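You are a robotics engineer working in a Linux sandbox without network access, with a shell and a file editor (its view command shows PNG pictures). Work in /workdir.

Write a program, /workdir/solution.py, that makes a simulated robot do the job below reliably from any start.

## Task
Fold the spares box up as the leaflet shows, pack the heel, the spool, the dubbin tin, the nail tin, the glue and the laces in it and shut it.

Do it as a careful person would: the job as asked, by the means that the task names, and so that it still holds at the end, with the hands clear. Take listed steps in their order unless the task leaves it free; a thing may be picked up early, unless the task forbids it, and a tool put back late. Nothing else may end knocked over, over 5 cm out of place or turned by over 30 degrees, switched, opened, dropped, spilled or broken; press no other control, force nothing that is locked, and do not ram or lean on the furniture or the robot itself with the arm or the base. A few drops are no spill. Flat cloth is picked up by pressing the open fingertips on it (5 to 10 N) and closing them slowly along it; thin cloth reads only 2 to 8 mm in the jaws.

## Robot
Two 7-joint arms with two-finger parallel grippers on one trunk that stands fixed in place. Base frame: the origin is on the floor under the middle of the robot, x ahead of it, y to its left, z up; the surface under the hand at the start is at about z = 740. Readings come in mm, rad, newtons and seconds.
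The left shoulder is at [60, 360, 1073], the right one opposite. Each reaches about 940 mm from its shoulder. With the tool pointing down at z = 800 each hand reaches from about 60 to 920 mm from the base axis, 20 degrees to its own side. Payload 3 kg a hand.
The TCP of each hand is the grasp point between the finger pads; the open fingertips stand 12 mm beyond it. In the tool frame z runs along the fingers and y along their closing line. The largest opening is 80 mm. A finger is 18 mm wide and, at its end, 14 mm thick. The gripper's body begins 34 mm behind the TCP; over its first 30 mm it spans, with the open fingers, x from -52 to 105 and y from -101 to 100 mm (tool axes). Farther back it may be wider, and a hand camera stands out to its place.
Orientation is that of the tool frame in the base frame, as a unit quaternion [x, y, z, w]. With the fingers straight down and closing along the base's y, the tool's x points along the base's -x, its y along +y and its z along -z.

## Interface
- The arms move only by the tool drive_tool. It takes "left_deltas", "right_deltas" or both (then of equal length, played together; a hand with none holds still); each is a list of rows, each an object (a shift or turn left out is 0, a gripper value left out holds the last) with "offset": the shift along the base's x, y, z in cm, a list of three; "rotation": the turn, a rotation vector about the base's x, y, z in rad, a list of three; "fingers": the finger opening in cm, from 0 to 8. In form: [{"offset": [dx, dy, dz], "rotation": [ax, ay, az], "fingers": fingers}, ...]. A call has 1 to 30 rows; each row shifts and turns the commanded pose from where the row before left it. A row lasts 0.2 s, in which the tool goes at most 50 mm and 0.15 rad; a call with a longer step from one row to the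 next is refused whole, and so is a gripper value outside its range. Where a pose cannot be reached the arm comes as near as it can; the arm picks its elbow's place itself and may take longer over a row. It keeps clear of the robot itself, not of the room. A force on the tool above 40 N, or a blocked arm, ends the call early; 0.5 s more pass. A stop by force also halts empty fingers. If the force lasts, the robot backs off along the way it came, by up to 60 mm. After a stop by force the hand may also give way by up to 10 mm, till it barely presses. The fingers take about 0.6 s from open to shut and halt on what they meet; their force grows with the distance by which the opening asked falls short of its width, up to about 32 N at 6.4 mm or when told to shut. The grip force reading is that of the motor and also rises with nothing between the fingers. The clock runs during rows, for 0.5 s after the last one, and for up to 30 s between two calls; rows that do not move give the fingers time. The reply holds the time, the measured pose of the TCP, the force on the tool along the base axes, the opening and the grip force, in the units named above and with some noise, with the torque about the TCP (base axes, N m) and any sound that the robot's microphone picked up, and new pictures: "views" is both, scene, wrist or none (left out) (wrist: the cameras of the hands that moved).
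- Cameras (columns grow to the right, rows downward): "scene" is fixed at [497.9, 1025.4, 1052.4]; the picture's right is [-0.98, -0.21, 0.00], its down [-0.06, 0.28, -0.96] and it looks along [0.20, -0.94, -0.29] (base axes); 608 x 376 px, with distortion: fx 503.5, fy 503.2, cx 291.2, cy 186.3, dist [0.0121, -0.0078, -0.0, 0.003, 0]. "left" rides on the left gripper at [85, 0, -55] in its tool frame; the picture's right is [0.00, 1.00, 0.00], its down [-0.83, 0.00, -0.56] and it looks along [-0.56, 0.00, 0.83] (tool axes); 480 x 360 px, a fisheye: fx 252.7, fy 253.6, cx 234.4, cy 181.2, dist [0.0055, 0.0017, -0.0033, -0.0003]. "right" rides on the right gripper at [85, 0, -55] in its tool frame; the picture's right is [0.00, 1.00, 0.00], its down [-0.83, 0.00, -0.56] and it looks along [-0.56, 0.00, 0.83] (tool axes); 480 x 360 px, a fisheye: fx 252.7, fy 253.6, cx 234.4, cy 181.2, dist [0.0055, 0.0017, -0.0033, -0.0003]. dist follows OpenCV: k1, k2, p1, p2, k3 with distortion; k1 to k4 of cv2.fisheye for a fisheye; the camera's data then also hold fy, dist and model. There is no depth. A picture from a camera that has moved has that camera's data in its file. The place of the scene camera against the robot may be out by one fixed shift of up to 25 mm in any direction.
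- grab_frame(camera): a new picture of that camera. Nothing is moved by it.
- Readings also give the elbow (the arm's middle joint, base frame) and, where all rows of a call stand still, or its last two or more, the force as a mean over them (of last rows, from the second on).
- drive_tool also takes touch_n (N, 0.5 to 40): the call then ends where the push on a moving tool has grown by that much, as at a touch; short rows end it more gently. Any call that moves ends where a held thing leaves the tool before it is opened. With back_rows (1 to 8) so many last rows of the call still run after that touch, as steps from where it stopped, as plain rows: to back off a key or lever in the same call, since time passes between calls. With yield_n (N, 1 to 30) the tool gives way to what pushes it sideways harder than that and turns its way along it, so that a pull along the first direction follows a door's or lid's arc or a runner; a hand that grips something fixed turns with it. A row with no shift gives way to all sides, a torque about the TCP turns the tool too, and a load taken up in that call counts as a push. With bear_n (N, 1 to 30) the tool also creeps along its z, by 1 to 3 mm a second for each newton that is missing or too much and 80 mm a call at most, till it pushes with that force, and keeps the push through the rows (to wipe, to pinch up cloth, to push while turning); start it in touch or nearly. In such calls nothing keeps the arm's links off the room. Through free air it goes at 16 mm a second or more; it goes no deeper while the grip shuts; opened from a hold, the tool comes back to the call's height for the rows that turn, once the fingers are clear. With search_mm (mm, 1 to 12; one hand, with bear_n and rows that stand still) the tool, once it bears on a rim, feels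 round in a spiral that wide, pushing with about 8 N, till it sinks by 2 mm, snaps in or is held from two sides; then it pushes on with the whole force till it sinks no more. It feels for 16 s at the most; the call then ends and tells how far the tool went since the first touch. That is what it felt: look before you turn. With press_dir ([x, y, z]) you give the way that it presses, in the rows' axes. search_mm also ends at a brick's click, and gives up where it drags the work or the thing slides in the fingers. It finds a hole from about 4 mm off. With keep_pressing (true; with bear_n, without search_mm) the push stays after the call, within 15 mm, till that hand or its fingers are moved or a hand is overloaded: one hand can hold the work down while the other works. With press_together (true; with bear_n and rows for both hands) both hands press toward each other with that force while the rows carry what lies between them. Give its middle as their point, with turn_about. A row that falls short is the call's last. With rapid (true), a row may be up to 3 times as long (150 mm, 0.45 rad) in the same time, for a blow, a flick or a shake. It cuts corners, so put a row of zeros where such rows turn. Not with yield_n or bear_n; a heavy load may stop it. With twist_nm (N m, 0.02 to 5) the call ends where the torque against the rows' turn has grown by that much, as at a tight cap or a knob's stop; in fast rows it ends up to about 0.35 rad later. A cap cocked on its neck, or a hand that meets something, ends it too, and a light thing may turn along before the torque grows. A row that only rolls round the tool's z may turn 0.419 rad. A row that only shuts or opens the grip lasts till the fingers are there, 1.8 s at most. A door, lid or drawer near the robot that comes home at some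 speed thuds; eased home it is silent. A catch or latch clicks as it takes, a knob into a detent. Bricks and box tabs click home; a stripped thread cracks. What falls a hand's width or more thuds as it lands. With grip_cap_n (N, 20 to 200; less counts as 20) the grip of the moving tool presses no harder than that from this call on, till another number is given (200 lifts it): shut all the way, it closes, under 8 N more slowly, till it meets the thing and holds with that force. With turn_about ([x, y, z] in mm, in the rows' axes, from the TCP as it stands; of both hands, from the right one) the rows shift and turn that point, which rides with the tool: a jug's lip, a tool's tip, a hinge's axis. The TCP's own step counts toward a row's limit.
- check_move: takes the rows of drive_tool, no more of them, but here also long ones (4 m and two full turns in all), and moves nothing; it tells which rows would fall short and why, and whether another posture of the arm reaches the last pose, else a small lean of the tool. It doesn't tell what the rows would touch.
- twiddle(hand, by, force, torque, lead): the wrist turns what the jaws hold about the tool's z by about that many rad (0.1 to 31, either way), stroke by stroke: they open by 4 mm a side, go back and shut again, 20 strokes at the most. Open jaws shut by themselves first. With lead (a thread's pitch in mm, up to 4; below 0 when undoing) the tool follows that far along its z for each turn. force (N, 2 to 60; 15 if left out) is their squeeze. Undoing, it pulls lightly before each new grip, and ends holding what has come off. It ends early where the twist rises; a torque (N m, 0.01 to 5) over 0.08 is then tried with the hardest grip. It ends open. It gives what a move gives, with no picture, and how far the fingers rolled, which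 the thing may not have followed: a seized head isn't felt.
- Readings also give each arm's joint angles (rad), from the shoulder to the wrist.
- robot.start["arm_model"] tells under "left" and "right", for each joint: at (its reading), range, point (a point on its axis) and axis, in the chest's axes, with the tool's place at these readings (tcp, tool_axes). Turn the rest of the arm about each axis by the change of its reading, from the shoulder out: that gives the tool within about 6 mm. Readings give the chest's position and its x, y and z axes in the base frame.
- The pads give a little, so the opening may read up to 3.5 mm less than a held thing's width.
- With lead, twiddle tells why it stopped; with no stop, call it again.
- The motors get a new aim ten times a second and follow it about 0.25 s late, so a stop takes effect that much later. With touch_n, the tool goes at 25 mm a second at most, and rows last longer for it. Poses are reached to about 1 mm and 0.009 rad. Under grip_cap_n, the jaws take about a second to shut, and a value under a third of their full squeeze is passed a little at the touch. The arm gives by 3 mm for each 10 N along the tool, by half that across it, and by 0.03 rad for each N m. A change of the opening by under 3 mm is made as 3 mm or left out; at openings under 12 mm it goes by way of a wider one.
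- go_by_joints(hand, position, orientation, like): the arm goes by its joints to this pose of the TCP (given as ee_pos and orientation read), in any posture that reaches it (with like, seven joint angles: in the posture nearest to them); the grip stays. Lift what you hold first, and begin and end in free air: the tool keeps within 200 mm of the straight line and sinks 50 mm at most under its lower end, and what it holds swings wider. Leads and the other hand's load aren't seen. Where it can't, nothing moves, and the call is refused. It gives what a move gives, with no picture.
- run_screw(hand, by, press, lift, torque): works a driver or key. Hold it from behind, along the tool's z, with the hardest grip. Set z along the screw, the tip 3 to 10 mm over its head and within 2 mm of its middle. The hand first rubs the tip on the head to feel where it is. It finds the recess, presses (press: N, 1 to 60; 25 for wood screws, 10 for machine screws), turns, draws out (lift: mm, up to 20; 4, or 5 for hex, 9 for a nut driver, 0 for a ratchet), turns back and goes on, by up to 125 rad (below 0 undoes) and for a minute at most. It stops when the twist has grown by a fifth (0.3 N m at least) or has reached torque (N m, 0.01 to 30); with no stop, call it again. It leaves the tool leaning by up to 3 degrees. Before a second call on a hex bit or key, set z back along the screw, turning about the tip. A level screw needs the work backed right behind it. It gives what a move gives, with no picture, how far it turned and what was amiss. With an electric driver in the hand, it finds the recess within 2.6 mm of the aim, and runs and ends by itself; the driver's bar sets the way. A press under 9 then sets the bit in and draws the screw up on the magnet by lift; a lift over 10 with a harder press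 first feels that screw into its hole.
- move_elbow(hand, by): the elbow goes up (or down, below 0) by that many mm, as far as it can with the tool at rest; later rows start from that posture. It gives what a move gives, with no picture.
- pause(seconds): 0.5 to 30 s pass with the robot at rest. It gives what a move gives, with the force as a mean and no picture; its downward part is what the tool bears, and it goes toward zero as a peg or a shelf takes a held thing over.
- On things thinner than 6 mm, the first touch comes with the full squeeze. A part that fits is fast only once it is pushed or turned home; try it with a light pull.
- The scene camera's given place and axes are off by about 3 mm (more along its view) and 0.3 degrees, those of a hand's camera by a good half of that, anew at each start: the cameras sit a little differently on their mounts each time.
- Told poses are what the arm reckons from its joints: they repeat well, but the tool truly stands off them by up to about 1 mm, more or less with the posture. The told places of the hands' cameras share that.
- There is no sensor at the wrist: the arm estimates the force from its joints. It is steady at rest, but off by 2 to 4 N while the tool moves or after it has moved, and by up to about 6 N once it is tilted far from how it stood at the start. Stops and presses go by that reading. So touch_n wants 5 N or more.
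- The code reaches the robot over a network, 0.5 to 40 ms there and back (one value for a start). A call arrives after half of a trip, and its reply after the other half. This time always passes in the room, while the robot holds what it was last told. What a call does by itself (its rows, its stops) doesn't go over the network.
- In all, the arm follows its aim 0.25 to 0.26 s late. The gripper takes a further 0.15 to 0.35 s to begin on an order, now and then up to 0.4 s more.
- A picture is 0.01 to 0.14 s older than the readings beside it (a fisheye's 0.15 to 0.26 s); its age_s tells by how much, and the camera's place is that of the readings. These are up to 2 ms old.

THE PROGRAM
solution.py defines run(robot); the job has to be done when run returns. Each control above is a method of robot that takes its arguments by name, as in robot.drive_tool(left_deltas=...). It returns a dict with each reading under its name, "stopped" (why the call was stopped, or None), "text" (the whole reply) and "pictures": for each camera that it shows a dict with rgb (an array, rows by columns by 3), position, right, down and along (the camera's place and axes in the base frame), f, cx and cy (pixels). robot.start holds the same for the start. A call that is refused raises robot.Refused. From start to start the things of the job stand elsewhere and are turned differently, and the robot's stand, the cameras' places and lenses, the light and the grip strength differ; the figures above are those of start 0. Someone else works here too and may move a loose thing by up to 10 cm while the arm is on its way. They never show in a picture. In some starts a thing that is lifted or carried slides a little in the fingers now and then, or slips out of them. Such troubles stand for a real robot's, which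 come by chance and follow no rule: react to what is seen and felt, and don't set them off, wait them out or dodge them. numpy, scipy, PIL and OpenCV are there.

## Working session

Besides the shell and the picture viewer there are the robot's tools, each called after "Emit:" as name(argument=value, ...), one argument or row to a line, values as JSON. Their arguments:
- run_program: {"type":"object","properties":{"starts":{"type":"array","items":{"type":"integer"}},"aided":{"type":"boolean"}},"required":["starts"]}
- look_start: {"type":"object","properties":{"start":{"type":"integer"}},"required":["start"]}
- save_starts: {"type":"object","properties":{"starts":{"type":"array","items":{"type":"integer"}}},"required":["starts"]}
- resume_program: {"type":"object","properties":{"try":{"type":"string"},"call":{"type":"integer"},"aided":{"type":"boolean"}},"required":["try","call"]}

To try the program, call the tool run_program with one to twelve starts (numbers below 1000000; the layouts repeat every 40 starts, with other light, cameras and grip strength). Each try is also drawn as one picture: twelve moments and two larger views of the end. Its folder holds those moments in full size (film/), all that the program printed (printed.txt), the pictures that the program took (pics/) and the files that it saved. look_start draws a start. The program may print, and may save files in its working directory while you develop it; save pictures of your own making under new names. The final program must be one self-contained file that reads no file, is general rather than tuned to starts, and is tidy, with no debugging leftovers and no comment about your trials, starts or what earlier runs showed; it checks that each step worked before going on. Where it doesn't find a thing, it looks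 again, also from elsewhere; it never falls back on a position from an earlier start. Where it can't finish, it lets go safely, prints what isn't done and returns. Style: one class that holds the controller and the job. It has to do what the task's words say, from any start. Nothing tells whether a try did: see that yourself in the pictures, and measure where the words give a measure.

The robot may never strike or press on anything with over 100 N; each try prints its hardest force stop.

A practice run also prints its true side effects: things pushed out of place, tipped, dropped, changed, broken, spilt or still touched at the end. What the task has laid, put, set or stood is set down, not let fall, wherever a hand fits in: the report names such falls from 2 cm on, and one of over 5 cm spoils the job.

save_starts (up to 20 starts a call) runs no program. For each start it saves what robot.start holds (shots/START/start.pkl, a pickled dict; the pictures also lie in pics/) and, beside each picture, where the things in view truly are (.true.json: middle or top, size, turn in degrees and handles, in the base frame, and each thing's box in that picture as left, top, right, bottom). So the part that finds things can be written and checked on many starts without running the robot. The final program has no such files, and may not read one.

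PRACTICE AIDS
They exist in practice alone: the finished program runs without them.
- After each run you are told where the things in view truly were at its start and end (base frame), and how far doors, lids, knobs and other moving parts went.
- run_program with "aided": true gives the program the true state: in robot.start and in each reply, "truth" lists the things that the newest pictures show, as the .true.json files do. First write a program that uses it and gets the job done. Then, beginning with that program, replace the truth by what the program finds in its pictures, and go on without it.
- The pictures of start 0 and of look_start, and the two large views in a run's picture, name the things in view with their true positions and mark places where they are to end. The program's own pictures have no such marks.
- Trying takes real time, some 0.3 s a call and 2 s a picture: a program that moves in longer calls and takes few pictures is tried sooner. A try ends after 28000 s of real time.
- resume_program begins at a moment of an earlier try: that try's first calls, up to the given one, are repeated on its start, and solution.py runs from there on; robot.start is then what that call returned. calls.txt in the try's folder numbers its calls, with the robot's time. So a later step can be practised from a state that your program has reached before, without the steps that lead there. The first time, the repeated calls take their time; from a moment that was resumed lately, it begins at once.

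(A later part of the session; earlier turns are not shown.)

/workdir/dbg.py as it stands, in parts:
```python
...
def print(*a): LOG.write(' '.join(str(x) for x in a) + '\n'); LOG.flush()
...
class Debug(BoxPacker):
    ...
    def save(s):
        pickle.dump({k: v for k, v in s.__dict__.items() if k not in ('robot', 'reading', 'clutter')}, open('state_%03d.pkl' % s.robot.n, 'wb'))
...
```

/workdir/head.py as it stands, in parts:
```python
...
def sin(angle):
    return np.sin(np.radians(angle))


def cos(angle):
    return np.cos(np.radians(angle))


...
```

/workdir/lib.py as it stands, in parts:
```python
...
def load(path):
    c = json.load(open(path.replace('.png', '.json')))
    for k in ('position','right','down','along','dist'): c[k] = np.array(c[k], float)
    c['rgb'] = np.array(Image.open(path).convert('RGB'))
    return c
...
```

```bash
cd /workdir && for r in 057_start0 057_start29 057_start35 057_start32; do echo "== $r"; grep -E "STEP|box " runs/$r/log.txt | cut -c1-130 | head -14;  grep -E " (bite|peel_ears):" runs/$r/trace.txt | cut -c1-150 | head -24; done
```

```text
== 057_start0
6 8s box 653 224 -5.8 err -0.5 -0.5 0.2 n479 m0.11 
74 100s box 653 224 -5.7 err -0.8 -0.2 0.3 n234 m0.21 
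STEP lift the near ears 74
89 129s box 599 109 0.7 err -1.0 -0.3 -0.3 n231 m0.18 NFE=7 NBE=7
102 150s box 600 106 1.0 err -1.2 -0.7 -0.0 n231 m0.19 NFE=8 NBE=9
115 172s box 601 112 0.3 err -1.2 -0.2 0.3 n220 m0.18 NFE=14 NBE=11
STEP lift the far ears 115
130 198s box 560 110 -0.2 err -1.7 -1.0 -0.2 n232 m0.22 NFE=14 NBE=10 FFE=14 FBE=15
STEP fold the front ears 130
148 235s box 561 111 -0.6 err -1.7 -0.2 0.4 n247 m0.23 NFE=86 NBE=10 FFE=85 FBE=15
STEP fold the back ears 148
166 280s box 563 111 -0.5 err -0.5 -1.0 -0.5 n258 m0.27 NFE=88 NBE=95 FFE=85 FBE=96
STEP raise the far side 166
180 315s box 563 112 -0.3 err -1.1 -0.9 -0.3 n244 m0.34 NFE=87 NBE=95 FS=49 FFE=85(86) FBE=96
75 104 bite:806 l [-144.8  124.6   21.3] F[ 0. -0.  4.] w49.8 | r [-143.5 -124.1   21. ] F[ 0.  1. -2.] w50.1  
76 105 bite:809 l [-143.9  125.    14.8] F[-1. -0.  2.] w49.8 stopped in row 5 (left hand): the force on the tool changed by as much as was asked; the
77 107 bite:809 r [-143.2 -123.9   15.3] F[ 0.  3. -2.] w50.1 stopped in row 5 (right hand): the force on the tool changed by as much as was asked; th
78 108 bite:811 l [-144.4  123.    14.8] F[-1.  0.  2.] w49.8 | r [-144.4 -124.3   15.2] F[ 1.  2. -2.] w50.1  
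79 109 bite:814 l [-143.4  118.2   14.9] F[-1.  3.  1.] w50.4 | r [-143.6 -118.7   15.5] F[-1. -5.  1.] w51.0  
80 110 bite:814 l [-143.6  117.8   15.1] F[-1.  6.  1.] w50.7 | r [-143.7 -118.4   15.4] F[-1. -7.  1.] w51.2  
81 112 bite:814 l [-143.6  117.8   15.3] F[-1.  7.  1.] w51.0 | r [-143.4 -118.2   15.4] F[-2. -8.  2.] w51.5  
82 113 bite:814 l [-144.1  117.7   14.9] F[-1.  9.  0.] w51.2 | r [-143.5 -118.3   15.4] F[ 0. -9.  2.] w51.5  
83 114 peel_ears:836 l [-143.4  117.4   18.7] F[0. 8. 0.] w51.0 | r [-143.3 -118.1   17.2] F[ 0. -7. -2.] w51.5  
84 119 peel_ears:840 l [-198.5  -15.8   18.5] F[-0.  9.  1.] w51.2 | r [-175.  -250.3   18.1] F[ -2. -10.  -1.] w51.8  
85 123 peel_ears:844 l [-143.9  101.9   49.3] F[-1. -1.  1.] w49.8 | r [-144.4 -102.1   49.5] F[ 1.  2. -1.] w50.1  
86 124 peel_ears:845 l [-143.8  126.9   49.6] F[ 0. -3.  2.] w49.8 | r [-144.9 -126.6   50.1] F[-1.  2. -1.] w50.1  
90 132 bite:806 l [-143.2  122.6   29. ] F[ 1. -1.  2.] w49.8 | r [-144.  -122.7   29.1] F[ 0. -1. -3.] w49.6  
91 134 bite:809 l [-143.4  122.3   19. ] F[ 0. -1.  3.] w49.8  
92 135 bite:809 r [-144.2 -123.1   22.3] F[ 1.  1. -1.] w49.6 stopped in row 5 (right hand): the force on the tool changed by as much as was asked; th
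93 136 bite:811 l [-143.5  122.4   21.1] F[ 1. -2.  3.] w49.8 | r [-144.2 -123.1   22.3] F[ 0.  1. -1.] w49.6  
94 138 bite:814 l [-143.6  118.    20.2] F[-0.  5.  2.] w50.7 | r [-143.7 -118.2   21.8] F[-0. -5. -2.] w50.4  
95 139 bite:814 l [-143.8  117.6   20.2] F[-0.  6.  3.] w51.0 | r [-144.  -118.3   21.3] F[ 0. -6. -1.] w50.7  
96 140 bite:814 l [-143.9  117.5   20. ] F[-0.  9.  3.] w51.2 | r [-143.7 -118.1   20.4] F[-1. -7. -1.] w51.0  
97 141 peel_ears:836 l [-143.9  117.5   20. ] F[-0.  9.  3.] w51.2 | r [-143.7 -118.1   20.4] F[-1. -7. -1.] w51.0  
98 144 peel_ears:844 l [-143.3  102.1   48.4] F[-0. -1.  2.] w49.8 | r [-143.5 -102.2   50.3] F[ 2.  1. -2.] w49.6  
99 146 peel_ears:845 l [-144.3  126.7   48.6] F[ 0. -3.  3.] w49.8 | r [-144.2 -127.    50.4] F[ 1.  1. -1.] w49.6  
103 154 bite:806 l [-144.9  120.9   31.7] F[ 2. -2.  2.] w49.6 | r [-144.6 -122.9   31. ] F[ 0.  0. -1.] w49.8  
104 156 bite:809 l [-144.1  121.8   22.4] F[-1. -2.  4.] w49.6  
== 057_start29
6 8s box 565 246 -27.4 err -0.3 -0.0 0.6 n520 m0.16 
61 87s box 565 246 -27.4 err -0.4 0.3 0.6 n247 m0.20 
STEP lift the near ears 61
75 116s box 559 115 -0.9 err -0.2 -0.0 0.1 n228 m0.26 NFE=17 NBE=13
STEP lift the far ears 75
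90 142s box 559 110 -0.2 err 0.6 0.1 -0.2 n237 m0.20 NFE=16 NBE=13 FFE=16 FBE=15
STEP fold the front ears 90
108 180s box 560 111 -0.3 err -0.2 0.3 -0.3 n247 m0.22 NFE=86 NBE=13 FFE=86 FBE=15
STEP fold the back ears 108
126 224s box 561 111 -0.0 err -0.3 0.2 -0.0 n258 m0.20 NFE=86 NBE=96 FFE=86 FBE=95
STEP raise the far side 126
140 258s box 561 113 0.4 err 0.1 0.6 0.4 n243 m0.26 NFE=87 NBE=95 FS=50 FFE=87(85) FBE=95
STEP raise the near side 140
154 291s box 564 112 1.0 err 0.2 -0.2 0.0 n235 m0.17 NS=49 NFE=87(85) NBE=95 FS=50 FFE=87(85) FBE=95
62 91 bite:806 l [-143.7  124.    23.2] F[-1. -1. -2.] w50.5 | r [-142.6 -122.7   22.1] F[-0.  2. -1.] w49.8  
63 93 bite:809 l [-143.5  124.3   15.3] F[ 0.  1. -1.] w50.5 stopped in row 5 (left hand): the force on the tool changed by as much as was asked; the 
64 94 bite:809 r [-142.6 -122.9   12.9] F[-1.  0.  3.] w49.5  
65 96 bite:811 l [-144.   123.6   15.5] F[ 1.  1. -1.] w50.5 | r [-142.9 -122.9   13.6] F[-2.  1. -1.] w49.8  
66 97 bite:814 l [-144.5  118.7   15.6] F[-2.  4. -2.] w51.0 | r [-142.2 -118.4   13.4] F[ 1. -5.  2.] w50.2  
67 98 bite:814 l [-144.1  118.4   16.2] F[-2. 11. -2.] w51.5 | r [-142.3 -117.9   13.3] F[  2. -10.   4.] w50.8  
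68 99 peel_ears:836 l [-144.3  118.2   20.2] F[-0.  9. -2.] w51.5 | r [-142.8 -117.7   15.6] F[-1. -8.  1.] w50.8  
69 106 peel_ears:840 l [-127.6  -72.8   18.6] F[-4.  5. -1.] w51.0 | r [ -24.2 -284.9   16.7] F[ 3. -5.  0.] w50.5  
70 107 peel_ears:840 l [-125.5  -85.9   18.6] F[-4.  4. -2.] w51.0 | r [ -15.3 -294.5   16.9] F[ 4. -6.  1.] w50.5  
71 110 peel_ears:844 l [-143.3  102.8   50.4] F[-2.  1. -2.] w50.5 | r [-142.4 -103.1   48.9] F[ 1. -1.  0.] w49.8  
72 112 peel_ears:845 l [-143.9  127.4   50.5] F[-1. -0. -0.] w50.5 | r [-142.6 -127.7   49.7] F[1. 0. 0.] w49.8  
76 120 bite:806 l [144.2 122.3  21.9] F[-1.  1. -4.] w50.2 | r [ 145.4 -123.    22.2] F[ 1.  0. -0.] w49.8  
77 122 bite:809 l [143.8 122.2  15.9] F[-2.  0. -2.] w50.2 stopped in row 5 (left hand): the force on the tool changed by as much as was asked; the c 
78 124 bite:809 r [ 144.9 -123.3   14.4] F[0. 1. 1.] w49.8 stopped in row 5 (right hand): the force on the tool changed by as much as was asked; the  
79 125 bite:811 l [144.3 123.6  15.8] F[-2. -1. -2.] w50.2 | r [ 145.  -123.3   14.7] F[0. 0. 1.] w49.8  
80 126 bite:814 l [144.6 118.8  15.8] F[-0.  4. -2.] w50.5 | r [ 144.4 -118.2   14.6] F[ 0. -2.  1.] w50.2  
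81 127 bite:814 l [145.1 118.7  16. ] F[-2.  7. -1.] w51.0 | r [ 144.3 -117.7   14.6] F[ 2. -6.  2.] w50.5  
82 128 bite:814 l [145.1 118.8  16.1] F[-1.  8. -2.] w51.0 | r [ 144.3 -117.4   14.4] F[ 2. -7.  2.] w50.5  
83 130 bite:814 l [145.  118.5  16.2] F[-1. 10. -1.] w51.2 | r [ 144.4 -117.4   14.4] F[ 2. -9.  2.] w50.8  
84 130 peel_ears:836 l [145.  118.4  19.3] F[-3.  9. -0.] w51.0 | r [ 144.9 -117.3   17.8] F[-1. -7. -0.] w50.8  
85 133 peel_ears:840 l [142.3 115.6  19.1] F[-1.  8. -2.] w51.0 | r [ 145.9 -120.2   17.9] F[-1. -8. -0.] w50.8  
86 137 peel_ears:844 l [145.3 105.4  52.1] F[-3.  7.  4.] w51.0 | r [ 145.4 -104.7   52.3] F[ 1. -8.  7.] w50.8  
87 138 peel_ears:845 l [144.9 126.   49.5] F[-2. -1. -2.] w50.2 | r [ 144. -126.   49.] F[-1.  2.  2.] w49.8  
158 300 bite:806 r [  -0.8 -179.5   21.7] F[ 1.  2. -1.] w49.8  
== 057_start35
6 8s box 680 184 39.2 err 0.8 -1.3 0.2 n521 m0.18 
61 85s box 680 184 39.2 err 0.8 -1.2 0.2 n252 m0.19 
STEP lift the near ears 61
76 115s box 652 42 0.3 err 0.8 -0.6 0.3 n235 m0.23 NFE=14(14) NBE=15
STEP lift the far ears 76
91 143s box 559 108 -0.7 err 0.3 -1.5 0.3 n233 m0.18 NFE=15 NBE=14 FFE=5 FBE=6
106 168s box 560 111 -0.1 err 0.7 -1.5 -0.1 n229 m0.20 NFE=15 NBE=13 FFE=19 FBE=13
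STEP fold the front ears 106
124 204s box 561 112 -1.3 err 0.2 -1.2 -0.3 n246 m0.22 NFE=85 NBE=13 FFE=87(86) FBE=14
STEP fold the back ears 124
142 249s box 564 111 -0.8 err 0.4 -0.7 0.2 n260 m0.34 NFE=84 NBE=94 FFE=86 FBE=96
STEP raise the far side 142
156 283s box 564 112 -0.3 err 0.4 -1.0 -0.3 n243 m0.20 NFE=84 NBE=92 FS=49 FFE=86(86) FBE=96
STEP raise the near side 156
62 90 bite:806 l [-145.4  123.2   20.3] F[-0. -2.  3.] w50.5 | r [-144.4 -124.7   20.4] F[-0. -2. -1.] w50.5  
63 92 bite:809 l [-145.1  123.4   13.5] F[ 0. -1.  2.] w50.5 stopped in row 5 (left hand): the force on the tool changed by as much as was asked; the 
64 93 bite:809 r [-144.7 -125.2   14.5] F[ 1. -4. -2.] w50.5 stopped in row 5 (right hand): the force on the tool changed by as much as was asked; the
65 94 bite:811 l [-144.   123.3   14.5] F[ 0. -2.  2.] w50.5 | r [-144.6 -123.4   15.1] F[ 0. -4. -1.] w50.5  
66 96 bite:814 l [-144.2  118.1   14.2] F[-1.  3.  3.] w51.0 | r [-144.4 -118.2   15.1] F[-1. -7. -0.] w51.2  
67 97 bite:814 l [-143.8  117.4   14.1] F[-1.  5.  4.] w51.8 | r [-144.4 -118.2   15.3] F[-1. -8.  0.] w51.5  
68 98 bite:814 l [-143.6  117.2   14.1] F[-1.  6.  2.] w52.0 | r [-144.3 -118.1   15.5] F[ -1. -10.  -0.] w52.0  
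69 99 bite:814 l [-143.3  116.7   13.9] F[-1.  8.  3.] w52.5 | r [-144.2 -117.8   15.3] F[ -1. -12.   0.] w52.2  
70 100 peel_ears:836 l [-144.   116.4   17.1] F[1. 8. 1.] w52.2 | r [-144.2 -118.1   18.5] F[ -1. -11.  -1.] w52.2  
71 106 peel_ears:840 l [-148.6   92.5   17.8] F[7. 6. 2.] w52.5 | r [-297.2  -88.9   18.2] F[ -6. -10.   0.] w52.5  
72 109 peel_ears:844 l [-143.7  105.3   50.8] F[ 0. 10.  7.] w52.5 | r [-144.1 -105.1   51.2] F[ -1. -15.   5.] w52.5  
73 111 peel_ears:845 l [-144.3  125.4   48.2] F[2. 0. 1.] w50.5 | r [-144.4 -125.4   49. ] F[ 0. -0. -2.] w50.5  
77 119 bite:806 l [144.  122.4  21.9] F[1. 1. 1.] w50.0 | r [ 143.6 -124.    21.8] F[ 1. -1. -2.] w50.0  
78 121 bite:809 l [143.4 122.5  15.1] F[-0.  1.  1.] w50.0 stopped in row 5 (left hand): the force on the tool changed by as much as was asked; the c 
79 123 bite:809 r [ 143.5 -124.    15. ] F[ 1. -1. -1.] w50.0 stopped in row 5 (right hand): the force on the tool changed by as much as was asked; th
80 124 bite:811 l [144.4 123.   15.3] F[0. 1. 1.] w50.0 | r [ 143.5 -123.9   15. ] F[ 1. -1. -2.] w50.0  
81 125 bite:814 l [144.9 118.3  15.5] F[0. 2. 1.] w50.5 | r [ 144.6 -118.8   15.3] F[ 2. -5. -1.] w50.5  
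82 126 bite:814 l [144.4 118.1  15.2] F[1. 6. 1.] w51.2 | r [ 144.5 -118.4   15.2] F[ 2. -7. -1.] w51.0  
83 128 bite:814 l [144.5 117.9  15.2] F[0. 7. 1.] w51.5 | r [ 144.5 -118.1   15.2] F[ 2. -9. -0.] w51.5  
84 129 bite:814 l [145.1 117.9  15.4] F[1. 9. 2.] w51.8 | r [ 145.3 -117.4   15.2] F[  1. -11.  -0.] w51.8  
85 130 peel_ears:836 l [144.5 117.5  18.5] F[1. 8. 2.] w51.8 | r [ 144.8 -117.9   18.3] F[ 1. -9. -2.] w51.5  
86 134 peel_ears:840 l [ 54.  185.2  18.5] F[ 1. 10.  2.] w52.0 | r [ 52.7 -49.8  17.5] F[  2. -11.  -1.] w51.8  
87 137 peel_ears:844 l [144.4 101.4  49.1] F[1. 0. 1.] w50.0 | r [144.1 -99.9  49. ] F[ 0. -2. -0.] w50.0  
88 139 peel_ears:845 l [144.3 126.1  48.5] F[1. 1. 0.] w50.0 | r [ 144.  -124.6   49.3] F[ 1. -2. -2.] w50.0  
== 057_start32
6 8s box 637 308 -23.0 err -0.1 -0.8 -0.0 n483 m0.18 
74 111s box 637 308 -23.0 err 0.3 -0.8 -0.0 n243 m0.29 
STEP lift the near ears 74
89 143s box 600 109 0.2 err -0.5 -0.6 0.2 n236 m0.32 NFE=15 NBE=15
STEP lift the far ears 89
104 169s box 560 109 -0.3 err -0.9 -0.5 -0.3 n235 m0.25 NFE=17 NBE=14 FFE=16 FBE=15
STEP fold the front ears 104
122 207s box 561 110 -0.6 err -0.2 -0.7 0.4 n234 m0.30 NFE=90 NBE=14 FFE=87 FBE=15
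STEP fold the back ears 122
140 251s box 562 110 -0.4 err -0.3 -0.5 -0.4 n243 m0.24 NFE=88 NBE=93 FFE=86 FBE=96
STEP raise the far side 140
154 285s box 562 112 0.1 err -0.4 -0.2 0.1 n222 m0.24 NFE=88 NBE=94 FS=50 FFE=86(86) FBE=96
STEP raise the near side 154
168 318s box 564 111 0.5 err -0.3 -0.9 0.5 n230 m0.19 NS=49 NFE=88(85) NBE=94 FS=49 FFE=86(86) FBE=96
75 115 bite:806 l [-144.3  122.2   21.9] F[-1.  0. -2.] w49.8 | r [-144.9 -123.6   22.4] F[0. 1. 0.] w50.0  
76 117 bite:809 l [-143.7  122.5   15.1] F[ 0.  0. -0.] w49.8 stopped in row 5 (left hand): the force on the tool changed by as much as was asked; the
77 119 bite:809 r [-144.7 -124.1   14.8] F[-0.  1.  0.] w50.2 stopped in row 5 (right hand): the force on the tool changed by as much as was asked; th
78 120 bite:811 l [-144.3  123.6   15.2] F[ 1. -0. -1.] w49.8 | r [-144.  -123.7   14.6] F[-1.  1. -1.] w50.0  
79 121 bite:814 l [-143.7  118.8   15.9] F[ 1.  6. -0.] w50.2 | r [-144.1 -118.4   14.4] F[ 2. -4.  1.] w50.8  
80 122 bite:814 l [-144.   118.5   15.8] F[1. 7. 1.] w50.5 | r [-144.  -118.1   14.3] F[ 2. -6.  2.] w51.0  
81 124 bite:814 l [-143.9  118.6   16.3] F[ 1. 10.  1.] w51.0 | r [-143.9 -117.3   14.4] F[ 1. -9.  2.] w51.5  
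82 124 peel_ears:836 l [-143.8  118.8   20.3] F[ 1. 10.  1.] w51.0 | r [-144.  -116.8   16.3] F[ 1. -8. -1.] w51.2  
83 131 peel_ears:840 l [-139.4  -77.9   18.7] F[-3.  9. -0.] w51.0 | r [ -69.7 -303.5   17.1] F[ 4. -8.  2.] w51.2  
84 134 peel_ears:840 l [-135.7 -145.2   18.9] F[-3. 10.  0.] w51.0 | r [ -42.9 -362.    17.4] F[ 4. -7.  1.] w51.2  
85 137 peel_ears:844 l [-143.7  105.4   51.8] F[-1.  9.  5.] w51.0 | r [-143.6 -105.6   51.3] F[  1. -10.   7.] w51.2  
86 139 peel_ears:845 l [-143.8  126.8   50.5] F[ 0. -1. -2.] w49.8 | r [-144.5 -126.    49.7] F[0. 0. 1.] w50.0  
90 147 bite:806 l [144.4 123.   22.1] F[ 0. -1.  1.] w50.0 | r [ 143.7 -121.1   22. ] F[ 1. -0.  1.] w49.5  
91 148 bite:809 l [144.1 123.   15. ] F[-0. -1.  1.] w50.0 stopped in row 5 (left hand): the force on the tool changed by as much as was asked; the c 
92 150 bite:809 r [ 143.7 -121.2   14.7] F[ 1. -1.  1.] w49.5 stopped in row 5 (right hand): the force on the tool changed by as much as was asked; th
93 151 bite:811 l [144.1 123.   15. ] F[-0. -1.  1.] w50.0 | r [ 144.2 -123.6   14.8] F[ 1. -1.  1.] w49.5  
94 153 bite:814 l [144.5 118.3  15. ] F[-0.  3. -1.] w50.5 | r [ 144.2 -119.1   14.6] F[ 1. -3.  3.] w50.0  
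95 154 bite:814 l [144.3 118.3  14.9] F[-0.  6. -1.] w50.8 | r [ 144.5 -118.5   14.8] F[ 1. -6.  4.] w50.5  
96 155 bite:814 l [144.3 118.2  14.9] F[-0.  7. -0.] w51.0 | r [ 144.5 -118.4   14.8] F[ 1. -7.  4.] w50.5  
97 156 bite:814 l [144.6 118.   14.9] F[-1.  9. -0.] w51.0 | r [ 144.6 -118.3   14.8] F[ 1. -9.  4.] w50.5  
98 157 peel_ears:836 l [144.  117.7  18.7] F[-0.  9. -2.] w51.0 | r [ 144.8 -118.3   17.9] F[ 1. -9.  2.] w50.8  
99 160 peel_ears:840 l [104.8 118.   18.5] F[ 2.  9. -0.] w51.0 | r [ 105.2 -117.9   17.4] F[  3. -10.   0.] w50.8  
100 163 peel_ears:844 l [144.7 105.1  52. ] F[-0. 11.  6.] w51.0 | r [ 145.5 -105.4   51.6] F[ 1. -9.  7.] w50.5  
101 164 peel_ears:845 l [143.9 125.2  49. ] F[ 0. -0.  1.] w50.0 | r [ 144.  -125.5   49.1] F[ 2. -0.  2.] w49.5  
```

```bash
cd /workdir && tail -9 runs/058_start25/trace.txt | cut -c1-150; tail -12 runs/058_start105/trace.txt | cut -c1-150; for r in 057_start0 057_start29 057_start35 057_start32 056_start30; do echo "== $r"; grep -E "FW=" runs/$r/log.txt | head -3 | sed 's/N[SFB]E*=[0-9()]*//g; s/F[SFB]E*=[0-9()]*//g' | cut -c1-130 ;  grep -E " (bite|raise_front):" runs/$r/trace.txt | grep -v '|' | grep -E "r \[ +-?[0-9]\.| r \[ *-?[0-9]\." | cut -c1-90 | head -6; done
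```

```text
42 62 bite:806 l [143.6 123.8  21.5] F[ 2. -0.  1.] w49.6 | r [ 143.6 -122.8   21.6] F[ 1.  1. -1.] w49.6  
43 63 bite:809 l [143.3 123.6  15.6] F[1. 0. 2.] w49.6 stopped in row 5 (left hand): the force on the tool changed by as much as was asked; the c 
44 65 bite:809 r [ 143.5 -122.9   15.5] F[ 2. -2.  1.] w49.6 stopped in row 5 (right hand): the force on the tool changed by as much as was asked; the
45 66 bite:811 l [144.1 123.5  15.4] F[0. 0. 0.] w49.6 | r [ 143.5 -122.9   15.5] F[ 1. -2.  1.] w49.6  
46 68 bite:814 l [144.  119.   15.6] F[2. 5. 1.] w50.2 | r [ 144.7 -118.6   15.7] F[-0. -6.  0.] w50.2  
47 69 bite:814 l [144.2 118.4  15.7] F[1. 7. 0.] w50.7 | r [ 145.1 -118.2   15.6] F[ 0. -9.  1.] w50.7  
48 70 bite:814 l [144.4 118.2  15.7] F[1. 9. 0.] w51.1 | r [ 145.4 -118.    15.5] F[ -1. -10.   2.] w50.9  
49 71 bite:814 l [144.4 117.8  15.4] F[ 1. 12.  1.] w51.7 | r [ 145.9 -117.5   15.5] F[ -2. -14.   3.] w51.5  
50 72 bite:814 l [144.5 117.8  15.4] F[ 1. 14.  1.] w52.1 | r [ 146.2 -117.2   15.4] F[ -1. -15.   3.] w51.9  
9 15 hold_down:802 l [25.2 38.4 17.1] F[-4.  1. 18.] w0.0  
10 18 bite:806 r [  -0.6 -177.1   22.6] F[-1. -1.  1.] w50.3  
11 20 bite:809 r [  -0.6 -177.2   14.9] F[ 1. -0.  1.] w50.3 stopped in row 5 (right hand): the force on the tool changed by as much as was asked; the
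12 21 bite:811 r [   0.3 -178.    14.8] F[-0. -1.  0.] w50.3  
13 22 bite:814 r [   0.1 -174.2   14.8] F[-1. -9.  0.] w51.5  
14 24 run:1165 r [   0.1 -174.2   14.8] F[-1. -9.  0.] w51.5  
15 25 run:1165 r [   0.3 -174.    17.6] F[ 0. -7. -1.] w51.4  
16 26 run:1165 r [  -0.  -173.9   21. ] F[-1. -7. -1.] w51.4  
17 28 run:1165 r [   0.2 -173.4   24.7] F[ 0. -9. -2.] w51.6  
18 29 run:1165 r [   0.1 -172.6   28.5] F[-1. -8. -0.] w51.6  
19 30 run:1165 r [   0.2 -171.8   31.8] F[-1. -9.  1.] w51.7  
20 31 run:1165 r [   1.1 -170.3   33.4] F[ 0. -1. -0.] w50.3 stopped in row 3 (left hand): the force on the tool passed its limit at 40 N (the reading
== 057_start0
259 492s box 570 117 0.2 err -0.8 -0.3 0.2 n271 m0.17 FW=47(48) WT=13(14) IW=5(3)      
198 357 bite:806 r [   0.4 -177.    21.3] F[ 1.  1. -0.] w49.8  
199 359 bite:809 r [  -0.4 -177.    15.6] F[-1.  1. -2.] w49.8 stopped in row 5 (right han
200 360 bite:811 r [   0.3 -177.7   15.6] F[ 0.  2. -1.] w49.8  
201 362 bite:814 r [   0.6 -172.9   15.6] F[ 0. -3. -1.] w50.4  
202 363 bite:814 r [   0.6 -172.8   15.6] F[ 1. -4. -1.] w50.4  
203 368 raise_front:897 r [  -0.  -146.5   58.6] F[ 0. -0. -0.] w49.8  
== 057_start29
200 390s box 567 115 1.0 err 0.2 -0.3 -0.0 n261 m0.17 FW=48(48) WT=11(16) IW=10(4)      
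158 300 bite:806 r [  -0.8 -179.5   21.7] F[ 1.  2. -1.] w49.8  
159 302 bite:809 r [  -1.1 -179.4   14.9] F[-0. -0.  0.] w49.8 stopped in row 5 (right han
160 303 bite:811 r [   1.1 -177.6   15. ] F[-1.  1. -0.] w49.8  
161 305 bite:814 r [   1.  -173.3   14.9] F[-1. -1.  1.] w50.0  
162 306 bite:814 r [   1.  -172.9   14.9] F[-0. -4.  1.] w50.5  
163 307 bite:814 r [   1.2 -172.7   14.7] F[-1. -5.  1.] w50.5  
== 057_start35
174 326 bite:806 r [   0.3 -177.1   21.8] F[ 1. -1. -1.] w50.5  
175 327 bite:809 r [   0.  -177.1   15.3] F[ 1. -3. -0.] w50.5 stopped in row 5 (right han
176 329 bite:811 r [  -0.3 -177.9   15.2] F[ 2. -2. -1.] w50.5  
177 330 bite:814 r [  -0.3 -172.    15.5] F[ 2. -5. -2.] w50.8  
178 331 bite:814 r [  -0.1 -171.6   15.2] F[ 2. -6. -2.] w51.2  
179 332 bite:814 r [   0.1 -171.2   15.6] F[ 3. -8. -1.] w51.5  
== 057_start32
190 367s box 566 114 0.5 err -0.4 -1.0 0.5 n248 m0.21 FW=46(47) WT=13(16) IW=5(1)      
172 327 bite:806 r [  -0.9 -178.    22.5] F[-0.  0.  1.] w49.8  
173 329 bite:809 r [  -1.5 -177.8   15.3] F[1. 0. 2.] w49.8 stopped in row 5 (right hand):
174 330 bite:811 r [   0.1 -177.5   15.4] F[ 1. -0.  1.] w49.8  
175 331 bite:814 r [   0.2 -172.5   15.6] F[ 1. -3.  1.] w50.0  
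176 332 bite:814 r [   0.5 -172.2   15.4] F[-0. -5.  1.] w50.2  
177 334 bite:814 r [   0.7 -171.7   15. ] F[-1. -7.  1.] w50.5  
== 056_start30
175 329s box 526 111 2.4 err 0.3 -0.5 0.4 n250 m0.16 FW=46(47) WT=7(15) IW=38(6)      
205 389s box 527 112 2.3 err -0.3 -1.3 0.3 n229 m0.21 FW=87(90) WT=81(80) IW=98(99)      
221 430s box 531 -2 2.0 err -0.1 -1.5 -0.0 n230 m0.22 FW=99(90) WT=81(80) IW=98(99) BW=17      
156 288 bite:804 r [  -0.2 -178.    21.2] F[-0. -1.  1.] w49.8  
157 289 bite:807 r [  -0.5 -176.3   15.8] F[ 0. -2.  2.] w49.8 stopped in row 5 (right han
158 290 bite:809 r [   0.3 -178.    16. ] F[-0. -1.  0.] w49.8  
159 292 bite:812 r [   0.5 -172.    15.6] F[-0. -2.  1.] w49.8  
160 293 bite:812 r [   0.1 -171.5   15.5] F[-1. -4. -0.] w50.2  
161 294 bite:812 r [   0.1 -171.3   15.5] F[-0. -6. -0.] w50.4  
```

```bash
cd /workdir && cat off.py ed.py; ls runs/058_start65/pics | head -20; python3 - <<'P'
import json
t=json.load(open('shots/25/pics/000_scene.true.json')) if __import__('os').path.exists('shots/25/pics/000_scene.true.json') else None
print([ (x['name'],x.get('size')) for x in (t if isinstance(t,list) else t.get('things',[]))][:40] if t else __import__('os').listdir('shots/25'))
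P
```

```text
import pickle,glob,sys
exec(open('head.py').read()+open('motion.py').read()+open('vision.py').read()+open('job.py').read())
np.set_printoptions(precision=1,suppress=True,linewidth=200)
class R: pass
def records(d):
    out=[]
    with open(d+'/pics.pkl','rb') as f:
        while True:
            try: out.append(pickle.load(f))
            except EOFError: return out
def job_of(d,n=None):
    fs=sorted(glob.glob(d+'/state_*.pkl')); f=[x for x in fs if n is None or int(x[-7:-4])<=n] or fs[:1]
    b=BoxPacker.__new__(BoxPacker); b.__dict__.update(pickle.load(open(f[-1],'rb'))); return b
def dev(b,rec):
    n,hand,w,pic,T=rec[:5]; b.reading={hand+'_width':w}
    p=b.develop(hand,{'pictures':{hand:pic}}); p['T']=T; p['n']=n; return p
def crop(b,p,c,r=50,k=3,z=0,key='rgb'):
    g=np.dstack([*np.meshgrid(np.arange(c[0]+r,c[0]-r,-1/k),np.arange(c[1]+r,c[1]-r,-1/k),indexing='ij'),np.full((2*r*k,2*r*k),TABLE+z)])
    return sample(p[key],b.pixels(p,g))
def topix(c,r,k,pts): return np.stack([(c[1]+r-pts[:,1])*k,(c[0]+r-pts[:,0])*k],1)
def sub(f,*pairs):
    s=open(f).read()
    for a,b in pairs:
        assert s.count(a)==1,(f,a,s.count(a)); s=s.replace(a,b)
    open(f,'w').write(s)
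000_left.json
000_left.png
000_right.json
000_right.png
000_scene.json
000_scene.png
002_left.json
002_left.png
003_right.json
003_right.png
006_left.json
006_left.png
007_right.json
007_right.png
019_right.json
019_right.png
050_left.json
050_left.png
051_right.json
051_right.png
[('spares box', [223.0, 173.0, 3.0]), ('heel', [53.0, 50.0, 16.0]), ('spares box inside', [196.0, 136.0]), ('spool', [36.0, 36.0, 22.0]), ('dubbin tin', [47.0, 47.0, 17.0]), ('nail tin', [47.0, 47.0, 17.0]), ('glue', [60.0, 30.0, 18.0]), ('laces', [60.0, 30.0, 18.0]), ('spares box right side', None), ('spares box right front ear', None), ('spares box front wall', None), ('spares box wall top', None), ('spares box inner wall', None), ('spares box right back ear', None), ('leaflet', [420.0, 193.0, 265.0]), ('spares box back wall', None)]
```

```bash
cd /workdir && python3 - <<'P'
from PIL import Image
a=Image.open('runs/058_start65/pics/019_right.png').convert('RGB'); print(a.size)
a.resize((1200,900),Image.LANCZOS).save('v/a.png')
P
```

```text
(480, 360)
```

View /workdir/v/a.png

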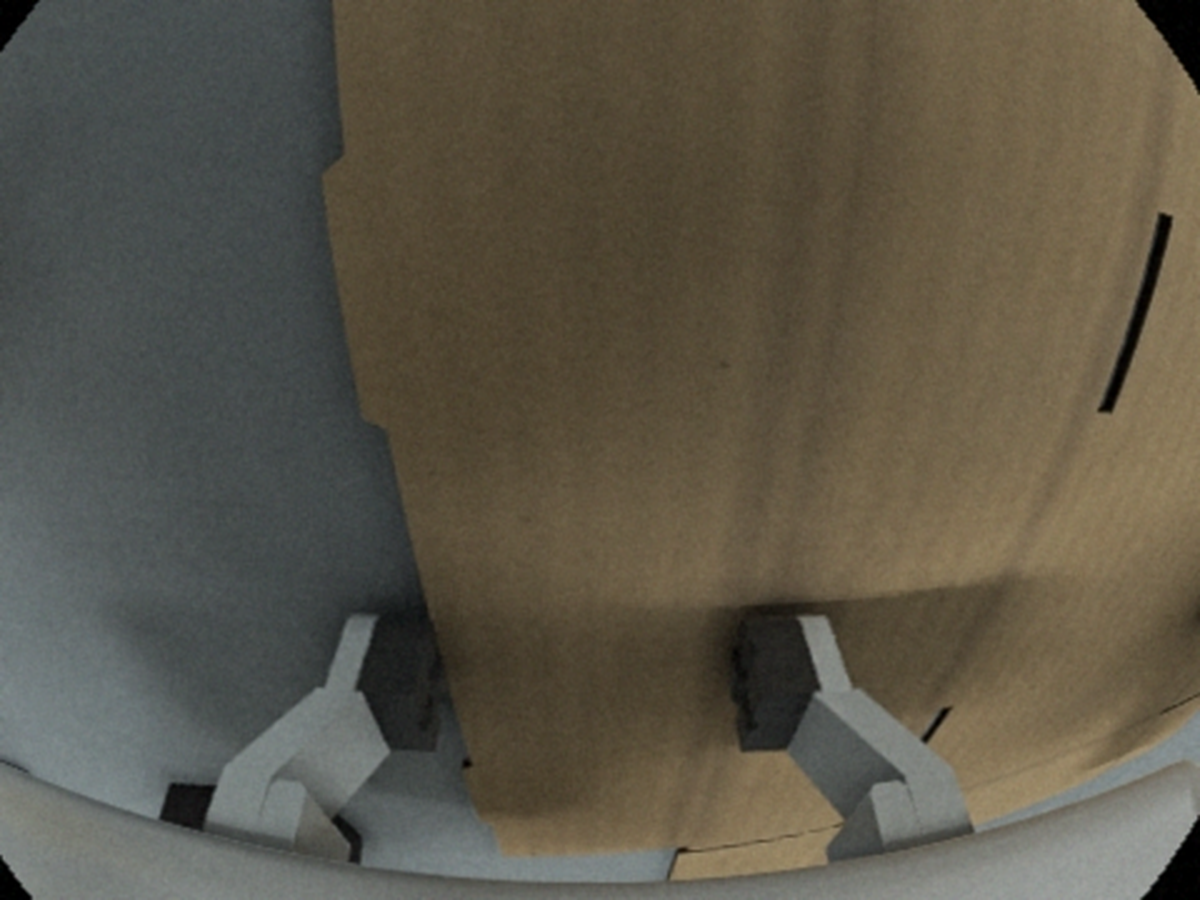

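```bash
cd /workdir && cat mock.py arm.py; for r in 057_start22 057_start34; do echo == $r; cut -c1-150 runs/$r/log.txt | grep -v "^  6 spot" | head -24; done
```

```text
# reach of every step at a given work place (no physics)
exec(open('off.py').read())
SH={LEFT:vec(60,360,1073),RIGHT:vec(60,-360,1073)}
def wrist(hand,p,a):
    d=p-210*a[:,2]-SH[hand]; ax=d@a[:,2]; return np.hypot(ax,np.linalg.norm(d-ax*a[:,2])-88)
class Mock:
    Refused=KeyError
    def __init__(s):
        s.p={LEFT:(vec(600,327,1007),posture(0)),RIGHT:(vec(478,-200,1000),posture(0))}; s.w={LEFT:80,RIGHT:80}; s.start=s.reply(); s.far={}; s.xmax={}; s.rows=0
    def reply(s):
        r={'stopped':None}
        for h in SIDE: r.update({h+'_ee_pos':s.p[h][0],h+'_orientation':Rotation.from_matrix(s.p[h][1]).as_quat(),h+'_ft_force':np.zeros(3),h+'_width':max(s.w[h],9)})
        return r
    def drive_tool(s,**k):
        for h in SIDE:
            for d in k.get(h+'_deltas',[]):
                s.p[h]=s.p[h][0]+10*np.array(d['offset']),Rotation.from_rotvec(d['rotation']).as_matrix()@s.p[h][1]
                if 'fingers' in d: s.w[h]=d['fingers']*10
                key=(s.what,h[0]); s.far[key]=max(s.far.get(key,0),wrist(h,*s.p[h]))
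                hull=s.p[h][0]+np.vstack([HAND_HULL,[(9,11,12),(-9,11,12),(9,-11,12),(-9,-11,12)]])@s.p[h][1].T
                s.xmax[key]=max(s.xmax.get(key,0),(hull[:,0]-0.5*(hull[:,2]-TABLE)).max())
        return s.reply()
class M(BoxPacker):
    def locate(s,e):
        s.robot.what='look'; s.shape.update(e); s.photograph_box(s.shape); s.adopt(s.shape,np.zeros(100))
    def develop(s,*a): pass
    def clear_work_area(s,*a): pass
    def bite(s,poses,outs,n):
        s.travel({h:p(2) for h,p in poses.items()}); return {h:0*Z for h in poses},2
    def step(s,what,action,expected,done):
        s.robot.what=what; action(); s.locate(expected)
Mock.grab_frame=lambda s,**k:None
for edge,leaf,x in eval(sys.argv[1]):
    r=Mock(); b=M(r); b.table_edge=edge; b.leaflet=np.array([(leaf,400),(leaf,0)],np.float32); b.adopt(dict(dict.fromkeys(CREASES,0.),x=x,y=150,yaw=0),np.zeros(100))
    b.fold_box(); b.step('shut',b.shut,{},0)
    print(edge,leaf,b.origin,{k[0]+' '+k[1]:int(v) for k,v in r.far.items() if v>675},'LEAF',{k[0]+' '+k[1]:int(leaf-v) for k,v in r.xmax.items() if leaf-v<40})
import numpy as np, json
from scipy.spatial.transform import Rotation as Rot
M = json.load(open('/workdir/runs/043_start20/model.json'))
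def fk(h, q):
    m = M[h]; P = np.array(m['point'], float); A = np.array(m['axis'], float); t = np.array(m['tcp'], float); R = np.array(m['tool_axes'], float).T
    for i in range(7):
        r = Rot.from_rotvec(A[i]/np.linalg.norm(A[i])*(q[i]-m['at'][i])).as_matrix(); o = P[i].copy()
        P[i+1:] = (P[i+1:]-o) @ r.T + o; A[i+1:] = A[i+1:] @ r.T; t = r @ (t-o) + o; R = r @ R
    return P + (0, 0, 1073), A, t + (0, 0, 1073), R
def seg(a, b, c, d):
    s = np.linspace(0, 1, 15)[:, None]; X = a+(b-a)*s; Y = c+(d-c)*s
    return np.linalg.norm(X[:, None]-Y[None], axis=2).min()
def parts(h, q):
    P, A, t, R = fk(h, q); z = R[:, 2]
    return dict(fore=(P[3], P[4]), upper=(P[0], P[3]), j7=(t-z*207, t-z*100), j7top=(t-z*207, t-z*260), w=(P[4], P[4]), w6=(P[4]-A[5]*70, P[4]+A[5]*70), l6=(P[4], t-z*207), bulge=(t-z*130+R[:, 1]*60,)*2, hand=(t-z*70-R[:, 1]*70, t-z*70+R[:, 1]*70))
if __name__ == '__main__':
    d = json.load(open('/workdir/runs/043_start20/meet.json'))
    keys = [('j7','j7'),('j7top','j7top'),('w','w'),('w','j7'),('j7','w'),('fore','fore'),('fore','j7top'),('j7top','fore'),('bulge','j7'),('j7','bulge'),('hand','j7'),('j7','hand'),('hand','hand')]
    print(' '.join('%9s' % (a[:5]+'-'+b[:3]) for a, b in keys))
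    for want in (1, 0):
        rows = []
        for x in d:
            if ('meet' in x['why'] and not x['stop']) == want:
                a, b = parts('left', x['l']), parts('right', x['r']); rows.append([seg(*a[i], *b[j]) for i, j in keys])
        for r in rows if want else [np.min(rows, 0)]: print(' '.join('%9.0f' % v for v in r))
        print()
    print([x['stop'][:90] for x in d if x['stop']][:3])
def pts(h,q):
    P,A,t,R=fk(h,q); z=R[:,2]; x=R[:,0]; y=R[:,1]
    return dict(fore=(P[3],P[4]), j7=(t-z*250,t-z*110), w6=(P[4]-A[5]*60,P[4]+A[5]*60), l6=(P[4],t-z*207), bulge=(t-z*135+y*55,)*2, hand=(t-z*70-y*75,t-z*70+y*75), cam=(t-z*62+x*92,)*2)
RAD=dict(fore=60,j7=48,w6=55,l6=55,bulge=35,hand=35,cam=22)
def clear(ql,qr):
    a,b=pts('left',ql),pts('right',qr)
    return sorted((round(seg(*a[i],*b[j])-RAD[i]-RAD[j]),i,j) for i in a for j in b)
== 057_start22
6 8s box 476 247 11.0 err 0.9 0.8 -0.0 n472 m0.11 
edge 250.0 leaflet 678.4966 (682.0, -88.0) mount [-0.2 -0.4 -2.4  0.  -0.1  0.1] [ 0.7 -0.7  2.8  0.   0.1 -0.1]
  8 spot nail tin 0.05 [ 370.9 -204.1] err [-0.1 -1.1] 43
  withdraw 17 RuntimeError('the right hand fell short of its pose')
Stopped: the right hand fell short of its pose. Not done: fold the box, pack the heel, pack the glue, pack the laces, pack the dubbin tin, pack the na
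  withdraw 19 RuntimeError('the right hand fell short of its pose')
Traceback (most recent call last):
  File "solution.py", line 739, in persist
    return action()
  File "solution.py", line 765, in <lambda>
    self.persist(lambda: move_aside(name))
                         ~~~~~~~~~~^^^^^^
  File "solution.py", line 756, in move_aside
    self.park(name, keep_off)
    ~~~~~~~~~^^^^^^^^^^^^^^^^
  File "solution.py", line 733, in park
    self.set_down((there - 30 * Z, axes))
    ~~~~~~~~~~~~~^^^^^^^^^^^^^^^^^^^^^^^^
  File "solution.py", line 709, in set_down
    self.shift(RIGHT, 100 * Z)
    ~~~~~~~~~~^^^^^^^^^^^^^^^^
  File "solution.py", line 319, in shift
    return self.move(hand, shifted(self.pose(hand), shift), **options)
           ~~~~~~~~~^^^^^^^^^^^^^^^^^^^^^^^^^^^^^^^^^^^^^^^^^^^^^^^^^^
== 057_start34
6 8s box 494 252 27.9 err 0.1 -0.6 -0.1 n468 m0.17 
edge 300.0 leaflet 756.0 (754.0, -89.0) mount [-0.   0.4 -3.4 -0.1  0.2  0.1] [-1.2  1.8  2.6 -0.1 -0.2 -0. ]
  8 spot heel 0.05 [ 469.  -145.3] err [ 1.  -1.3] 2
  19 spot heel 0.05 [ 441.3 -225.2] err [ 1.3 -1.2] 2
  21 spot dubbin tin 0.06 [571.2 -81.2] err [-0.8 -0.2] 64
  32 spot dubbin tin 0.07 [ 598.1 -190.7] err [ 0.1 -0.7] 83
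  34 spot laces 0.04 [744.3 -75.7] err [-0.7 -0.7] -1
  45 spot laces 0.03 [ 765.  -167.9] err [-1.  -0.9] 0
  47 spot glue 0.04 [408.5 -21.4] err [-0.5 -1.4] 0
  STOP call 54 set_down stopped in row 1 (right hand): the held thing left the tool; the commanded pose is now the measured one
  withdraw 54 RuntimeError('stopped in row 1 (right hand): the held thing left the tool; the commanded pose is now the measu
  61 spot glue 1.00 NONE [361.0, -189.0, 749.0]
  63 spot glue 0.07 [ 360.9 -189.6] err [-0.1 -0.6] 0
  65 spot glue 0.05 [ 360.4 -190.5] err [-0.6 -1.5] 2
  76 spot glue 0.04 [ 359.5 -189.6] err [ 0.5 -0.6] 0
  78 spot spool 0.02 [605.8  22.8] err [-0.2 -1.2] 47
  89 spot spool 0.04 [ 529.2 -240.2] err [-0.8 -0.2] 35
92 127s box 494 252 27.9 err -0.1 -0.6 -0.1 n250 m0.17 
STEP lift the near ears 92
While trying to lift the near ears: the right hand fell short of its pose
  withdraw 93 RuntimeError('the right hand fell short of its pose')
96 136s box 494 252 28.0 err 0.3 -0.9 -0.0 n249 m0.19 
While trying to lift the near ears: the right hand fell short of its pose
  withdraw 97 RuntimeError('the right hand fell short of its pose')
```

```bash
cd /workdir && grep -E "^(9[2-9]|10[0-4]) " runs/057_start34/trace.txt | cut -c1-170; sed -n '93,99p' runs/057_start34/calls.txt | cut -c1-300; python3 - <<'P'
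import json,numpy as np
m=json.load(open('runs/043_start20/model.json'))
for h in m: print(h, np.round(m[h]['range'],2).tolist(), np.round(m[h]['point']).tolist())
rows=[]
for s in range(40):
    T={t['name']:t for f in ('scene','left','right') for t in json.load(open(f'shots/{s}/pics/000_{f}.true.json'))}
    b=T['spares box']; x,y,_=b['centre']; a=np.radians(b['yaw']); R=np.array([[np.cos(a),-np.sin(a)],[np.sin(a),np.cos(a)]])
    d=lambda u,v,sy: np.linalg.norm(R@(u,v)+(x,y)-(60,sy))
    rows.append((s,x,y,b['yaw'],d(-144,118,360),d(-144,-118,-360),d(144,118,360),d(144,-118,-360),T['leaflet']['centre'][0]-96 if 'leaflet' in T else 0))
for r in rows:
    if r[4]<330 or r[7]>780 or r[5]>720: print(np.round(r).astype(int))
P
```

```text
93 131 bite:806 l [-122.5  132.1  138.2] F[-1.  0. -1.] w49.6 | r [-139.5 -126.8  136.6] F[ 0. -0.  1.] w49.9  
94 136 photograph:485 l [112.8 211.  230.7] F[-0.  0.  0.] w0.0 | r [ -93.6 -176.7  230.1] F[ 2. -0. -1.] w0.1  
97 140 bite:806 l [-129.3  126.3  136.1] F[-0. -1.  0.] w49.9 | r [-144.  -124.8  130.8] F[1. 0. 1.] w50.2  
98 144 photograph:485 l [113.3 212.  230.6] F[ 0. -1.  1.] w0.0 | r [ -93.8 -176.3  230.1] F[ 1.  1. -2.] w0.0  
101 148 bite:806 l [-127.7  127.9  137. ] F[-0.  0. -0.] w50.5 | r [-143.2 -122.6  130.9] F[1. 0. 0.] w49.9  
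102 153 photograph:485 l [111.6 211.2 229.8] F[-0. -1. -1.] w0.0 | r [ -94.8 -177.5  230.3] F[ 1.  0. -1.] w0.0  
93 131.2 s drive_tool
94 135.8 s drive_tool
95 135.8 s grab_frame
96 135.9 s grab_frame
97 139.7 s drive_tool
98 144.3 s drive_tool
99 144.3 s grab_frame
left [[-2.86, 2.86], [-1.73, 1.73], [-2.86, 2.86], [0.1, 3.04], [-2.86, 2.86], [-0.58, 3.12], [-3.65, 2.08]] [[60.0, 360.0, 0.0], [60.0, 360.0, 0.0], [140.0, 340.0, 305.0], [214.0, 311.0, 284.0], [574.0, 170.0, 215.0], [574.0, 170.0, 215.0], [656.0, 137.0, 108.0]]
right [[-2.86, 2.86], [-1.73, 1.73], [-2.86, 2.86], [0.1, 3.04], [-2.86, 2.86], [-0.58, 3.12], [-3.65, 2.08]] [[60.0, -360.0, 0.0], [60.0, -360.0, 0.0], [4.0, -364.0, 311.0], [84.0, -352.0, 326.0], [408.0, -306.0, 108.0], [408.0, -306.0, 108.0], [495.0, -294.0, 1.0]]Traceback (most recent call last):
  File "<stdin>", line 6, in <module>
TypeError: string indices must be integers, not 'str'
```

```bash
cd /workdir && cat > lay.py <<'P'
import json,numpy as np
def things(s):
    T={}
    for f in ('scene','left','right'):
        t=json.load(open(f'shots/{s}/pics/000_{f}.true.json')); T.update({x['name']:x for x in (t if isinstance(t,list) else t['things'])})
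    return T
P
python3 - <<'P'
from lay import *
for s in range(40):
    T=things(s); b=T['spares box']; x,y,_=b['centre']; a=np.radians(b['yaw']); R=np.array([[np.cos(a),-np.sin(a)],[np.sin(a),np.cos(a)]])
    d=lambda u,v,sy: np.linalg.norm(R@(u,v)+(x,y)-(60,sy))
    r=(s,x,y,b['yaw'],d(-144,118,360),d(-144,-118,-360),d(144,118,360),d(144,-118,-360),T['leaflet']['centre'][0]-96 if 'leaflet' in T else 0)
    if r[4]<340 or r[5]>720 or 0<r[8]<770: print(np.round(r).astype(int))
P
```

```text
[  7 684 288  -8 502 721 783 908   0]
[ 11 550 210   6 338 566 621 797   0]
[ 14 535 218  18 311 564 576 825   0]
[ 19 543 214  27 319 574 558 853   0]
[ 22 475 246  11 252 549 535 777 682]
[ 27 529 229  -5 336 578 623 757   0]
[ 30 512 126  11 323 478 578 733   0]
[ 32 637 309 -23 504 734 756 833   0]
[ 33 515 254  22 282 580 547 844   0]
[ 34 494 253  28 261 571 510 844 754]
[ 38 507 212   1 303 545 590 748   0]
```

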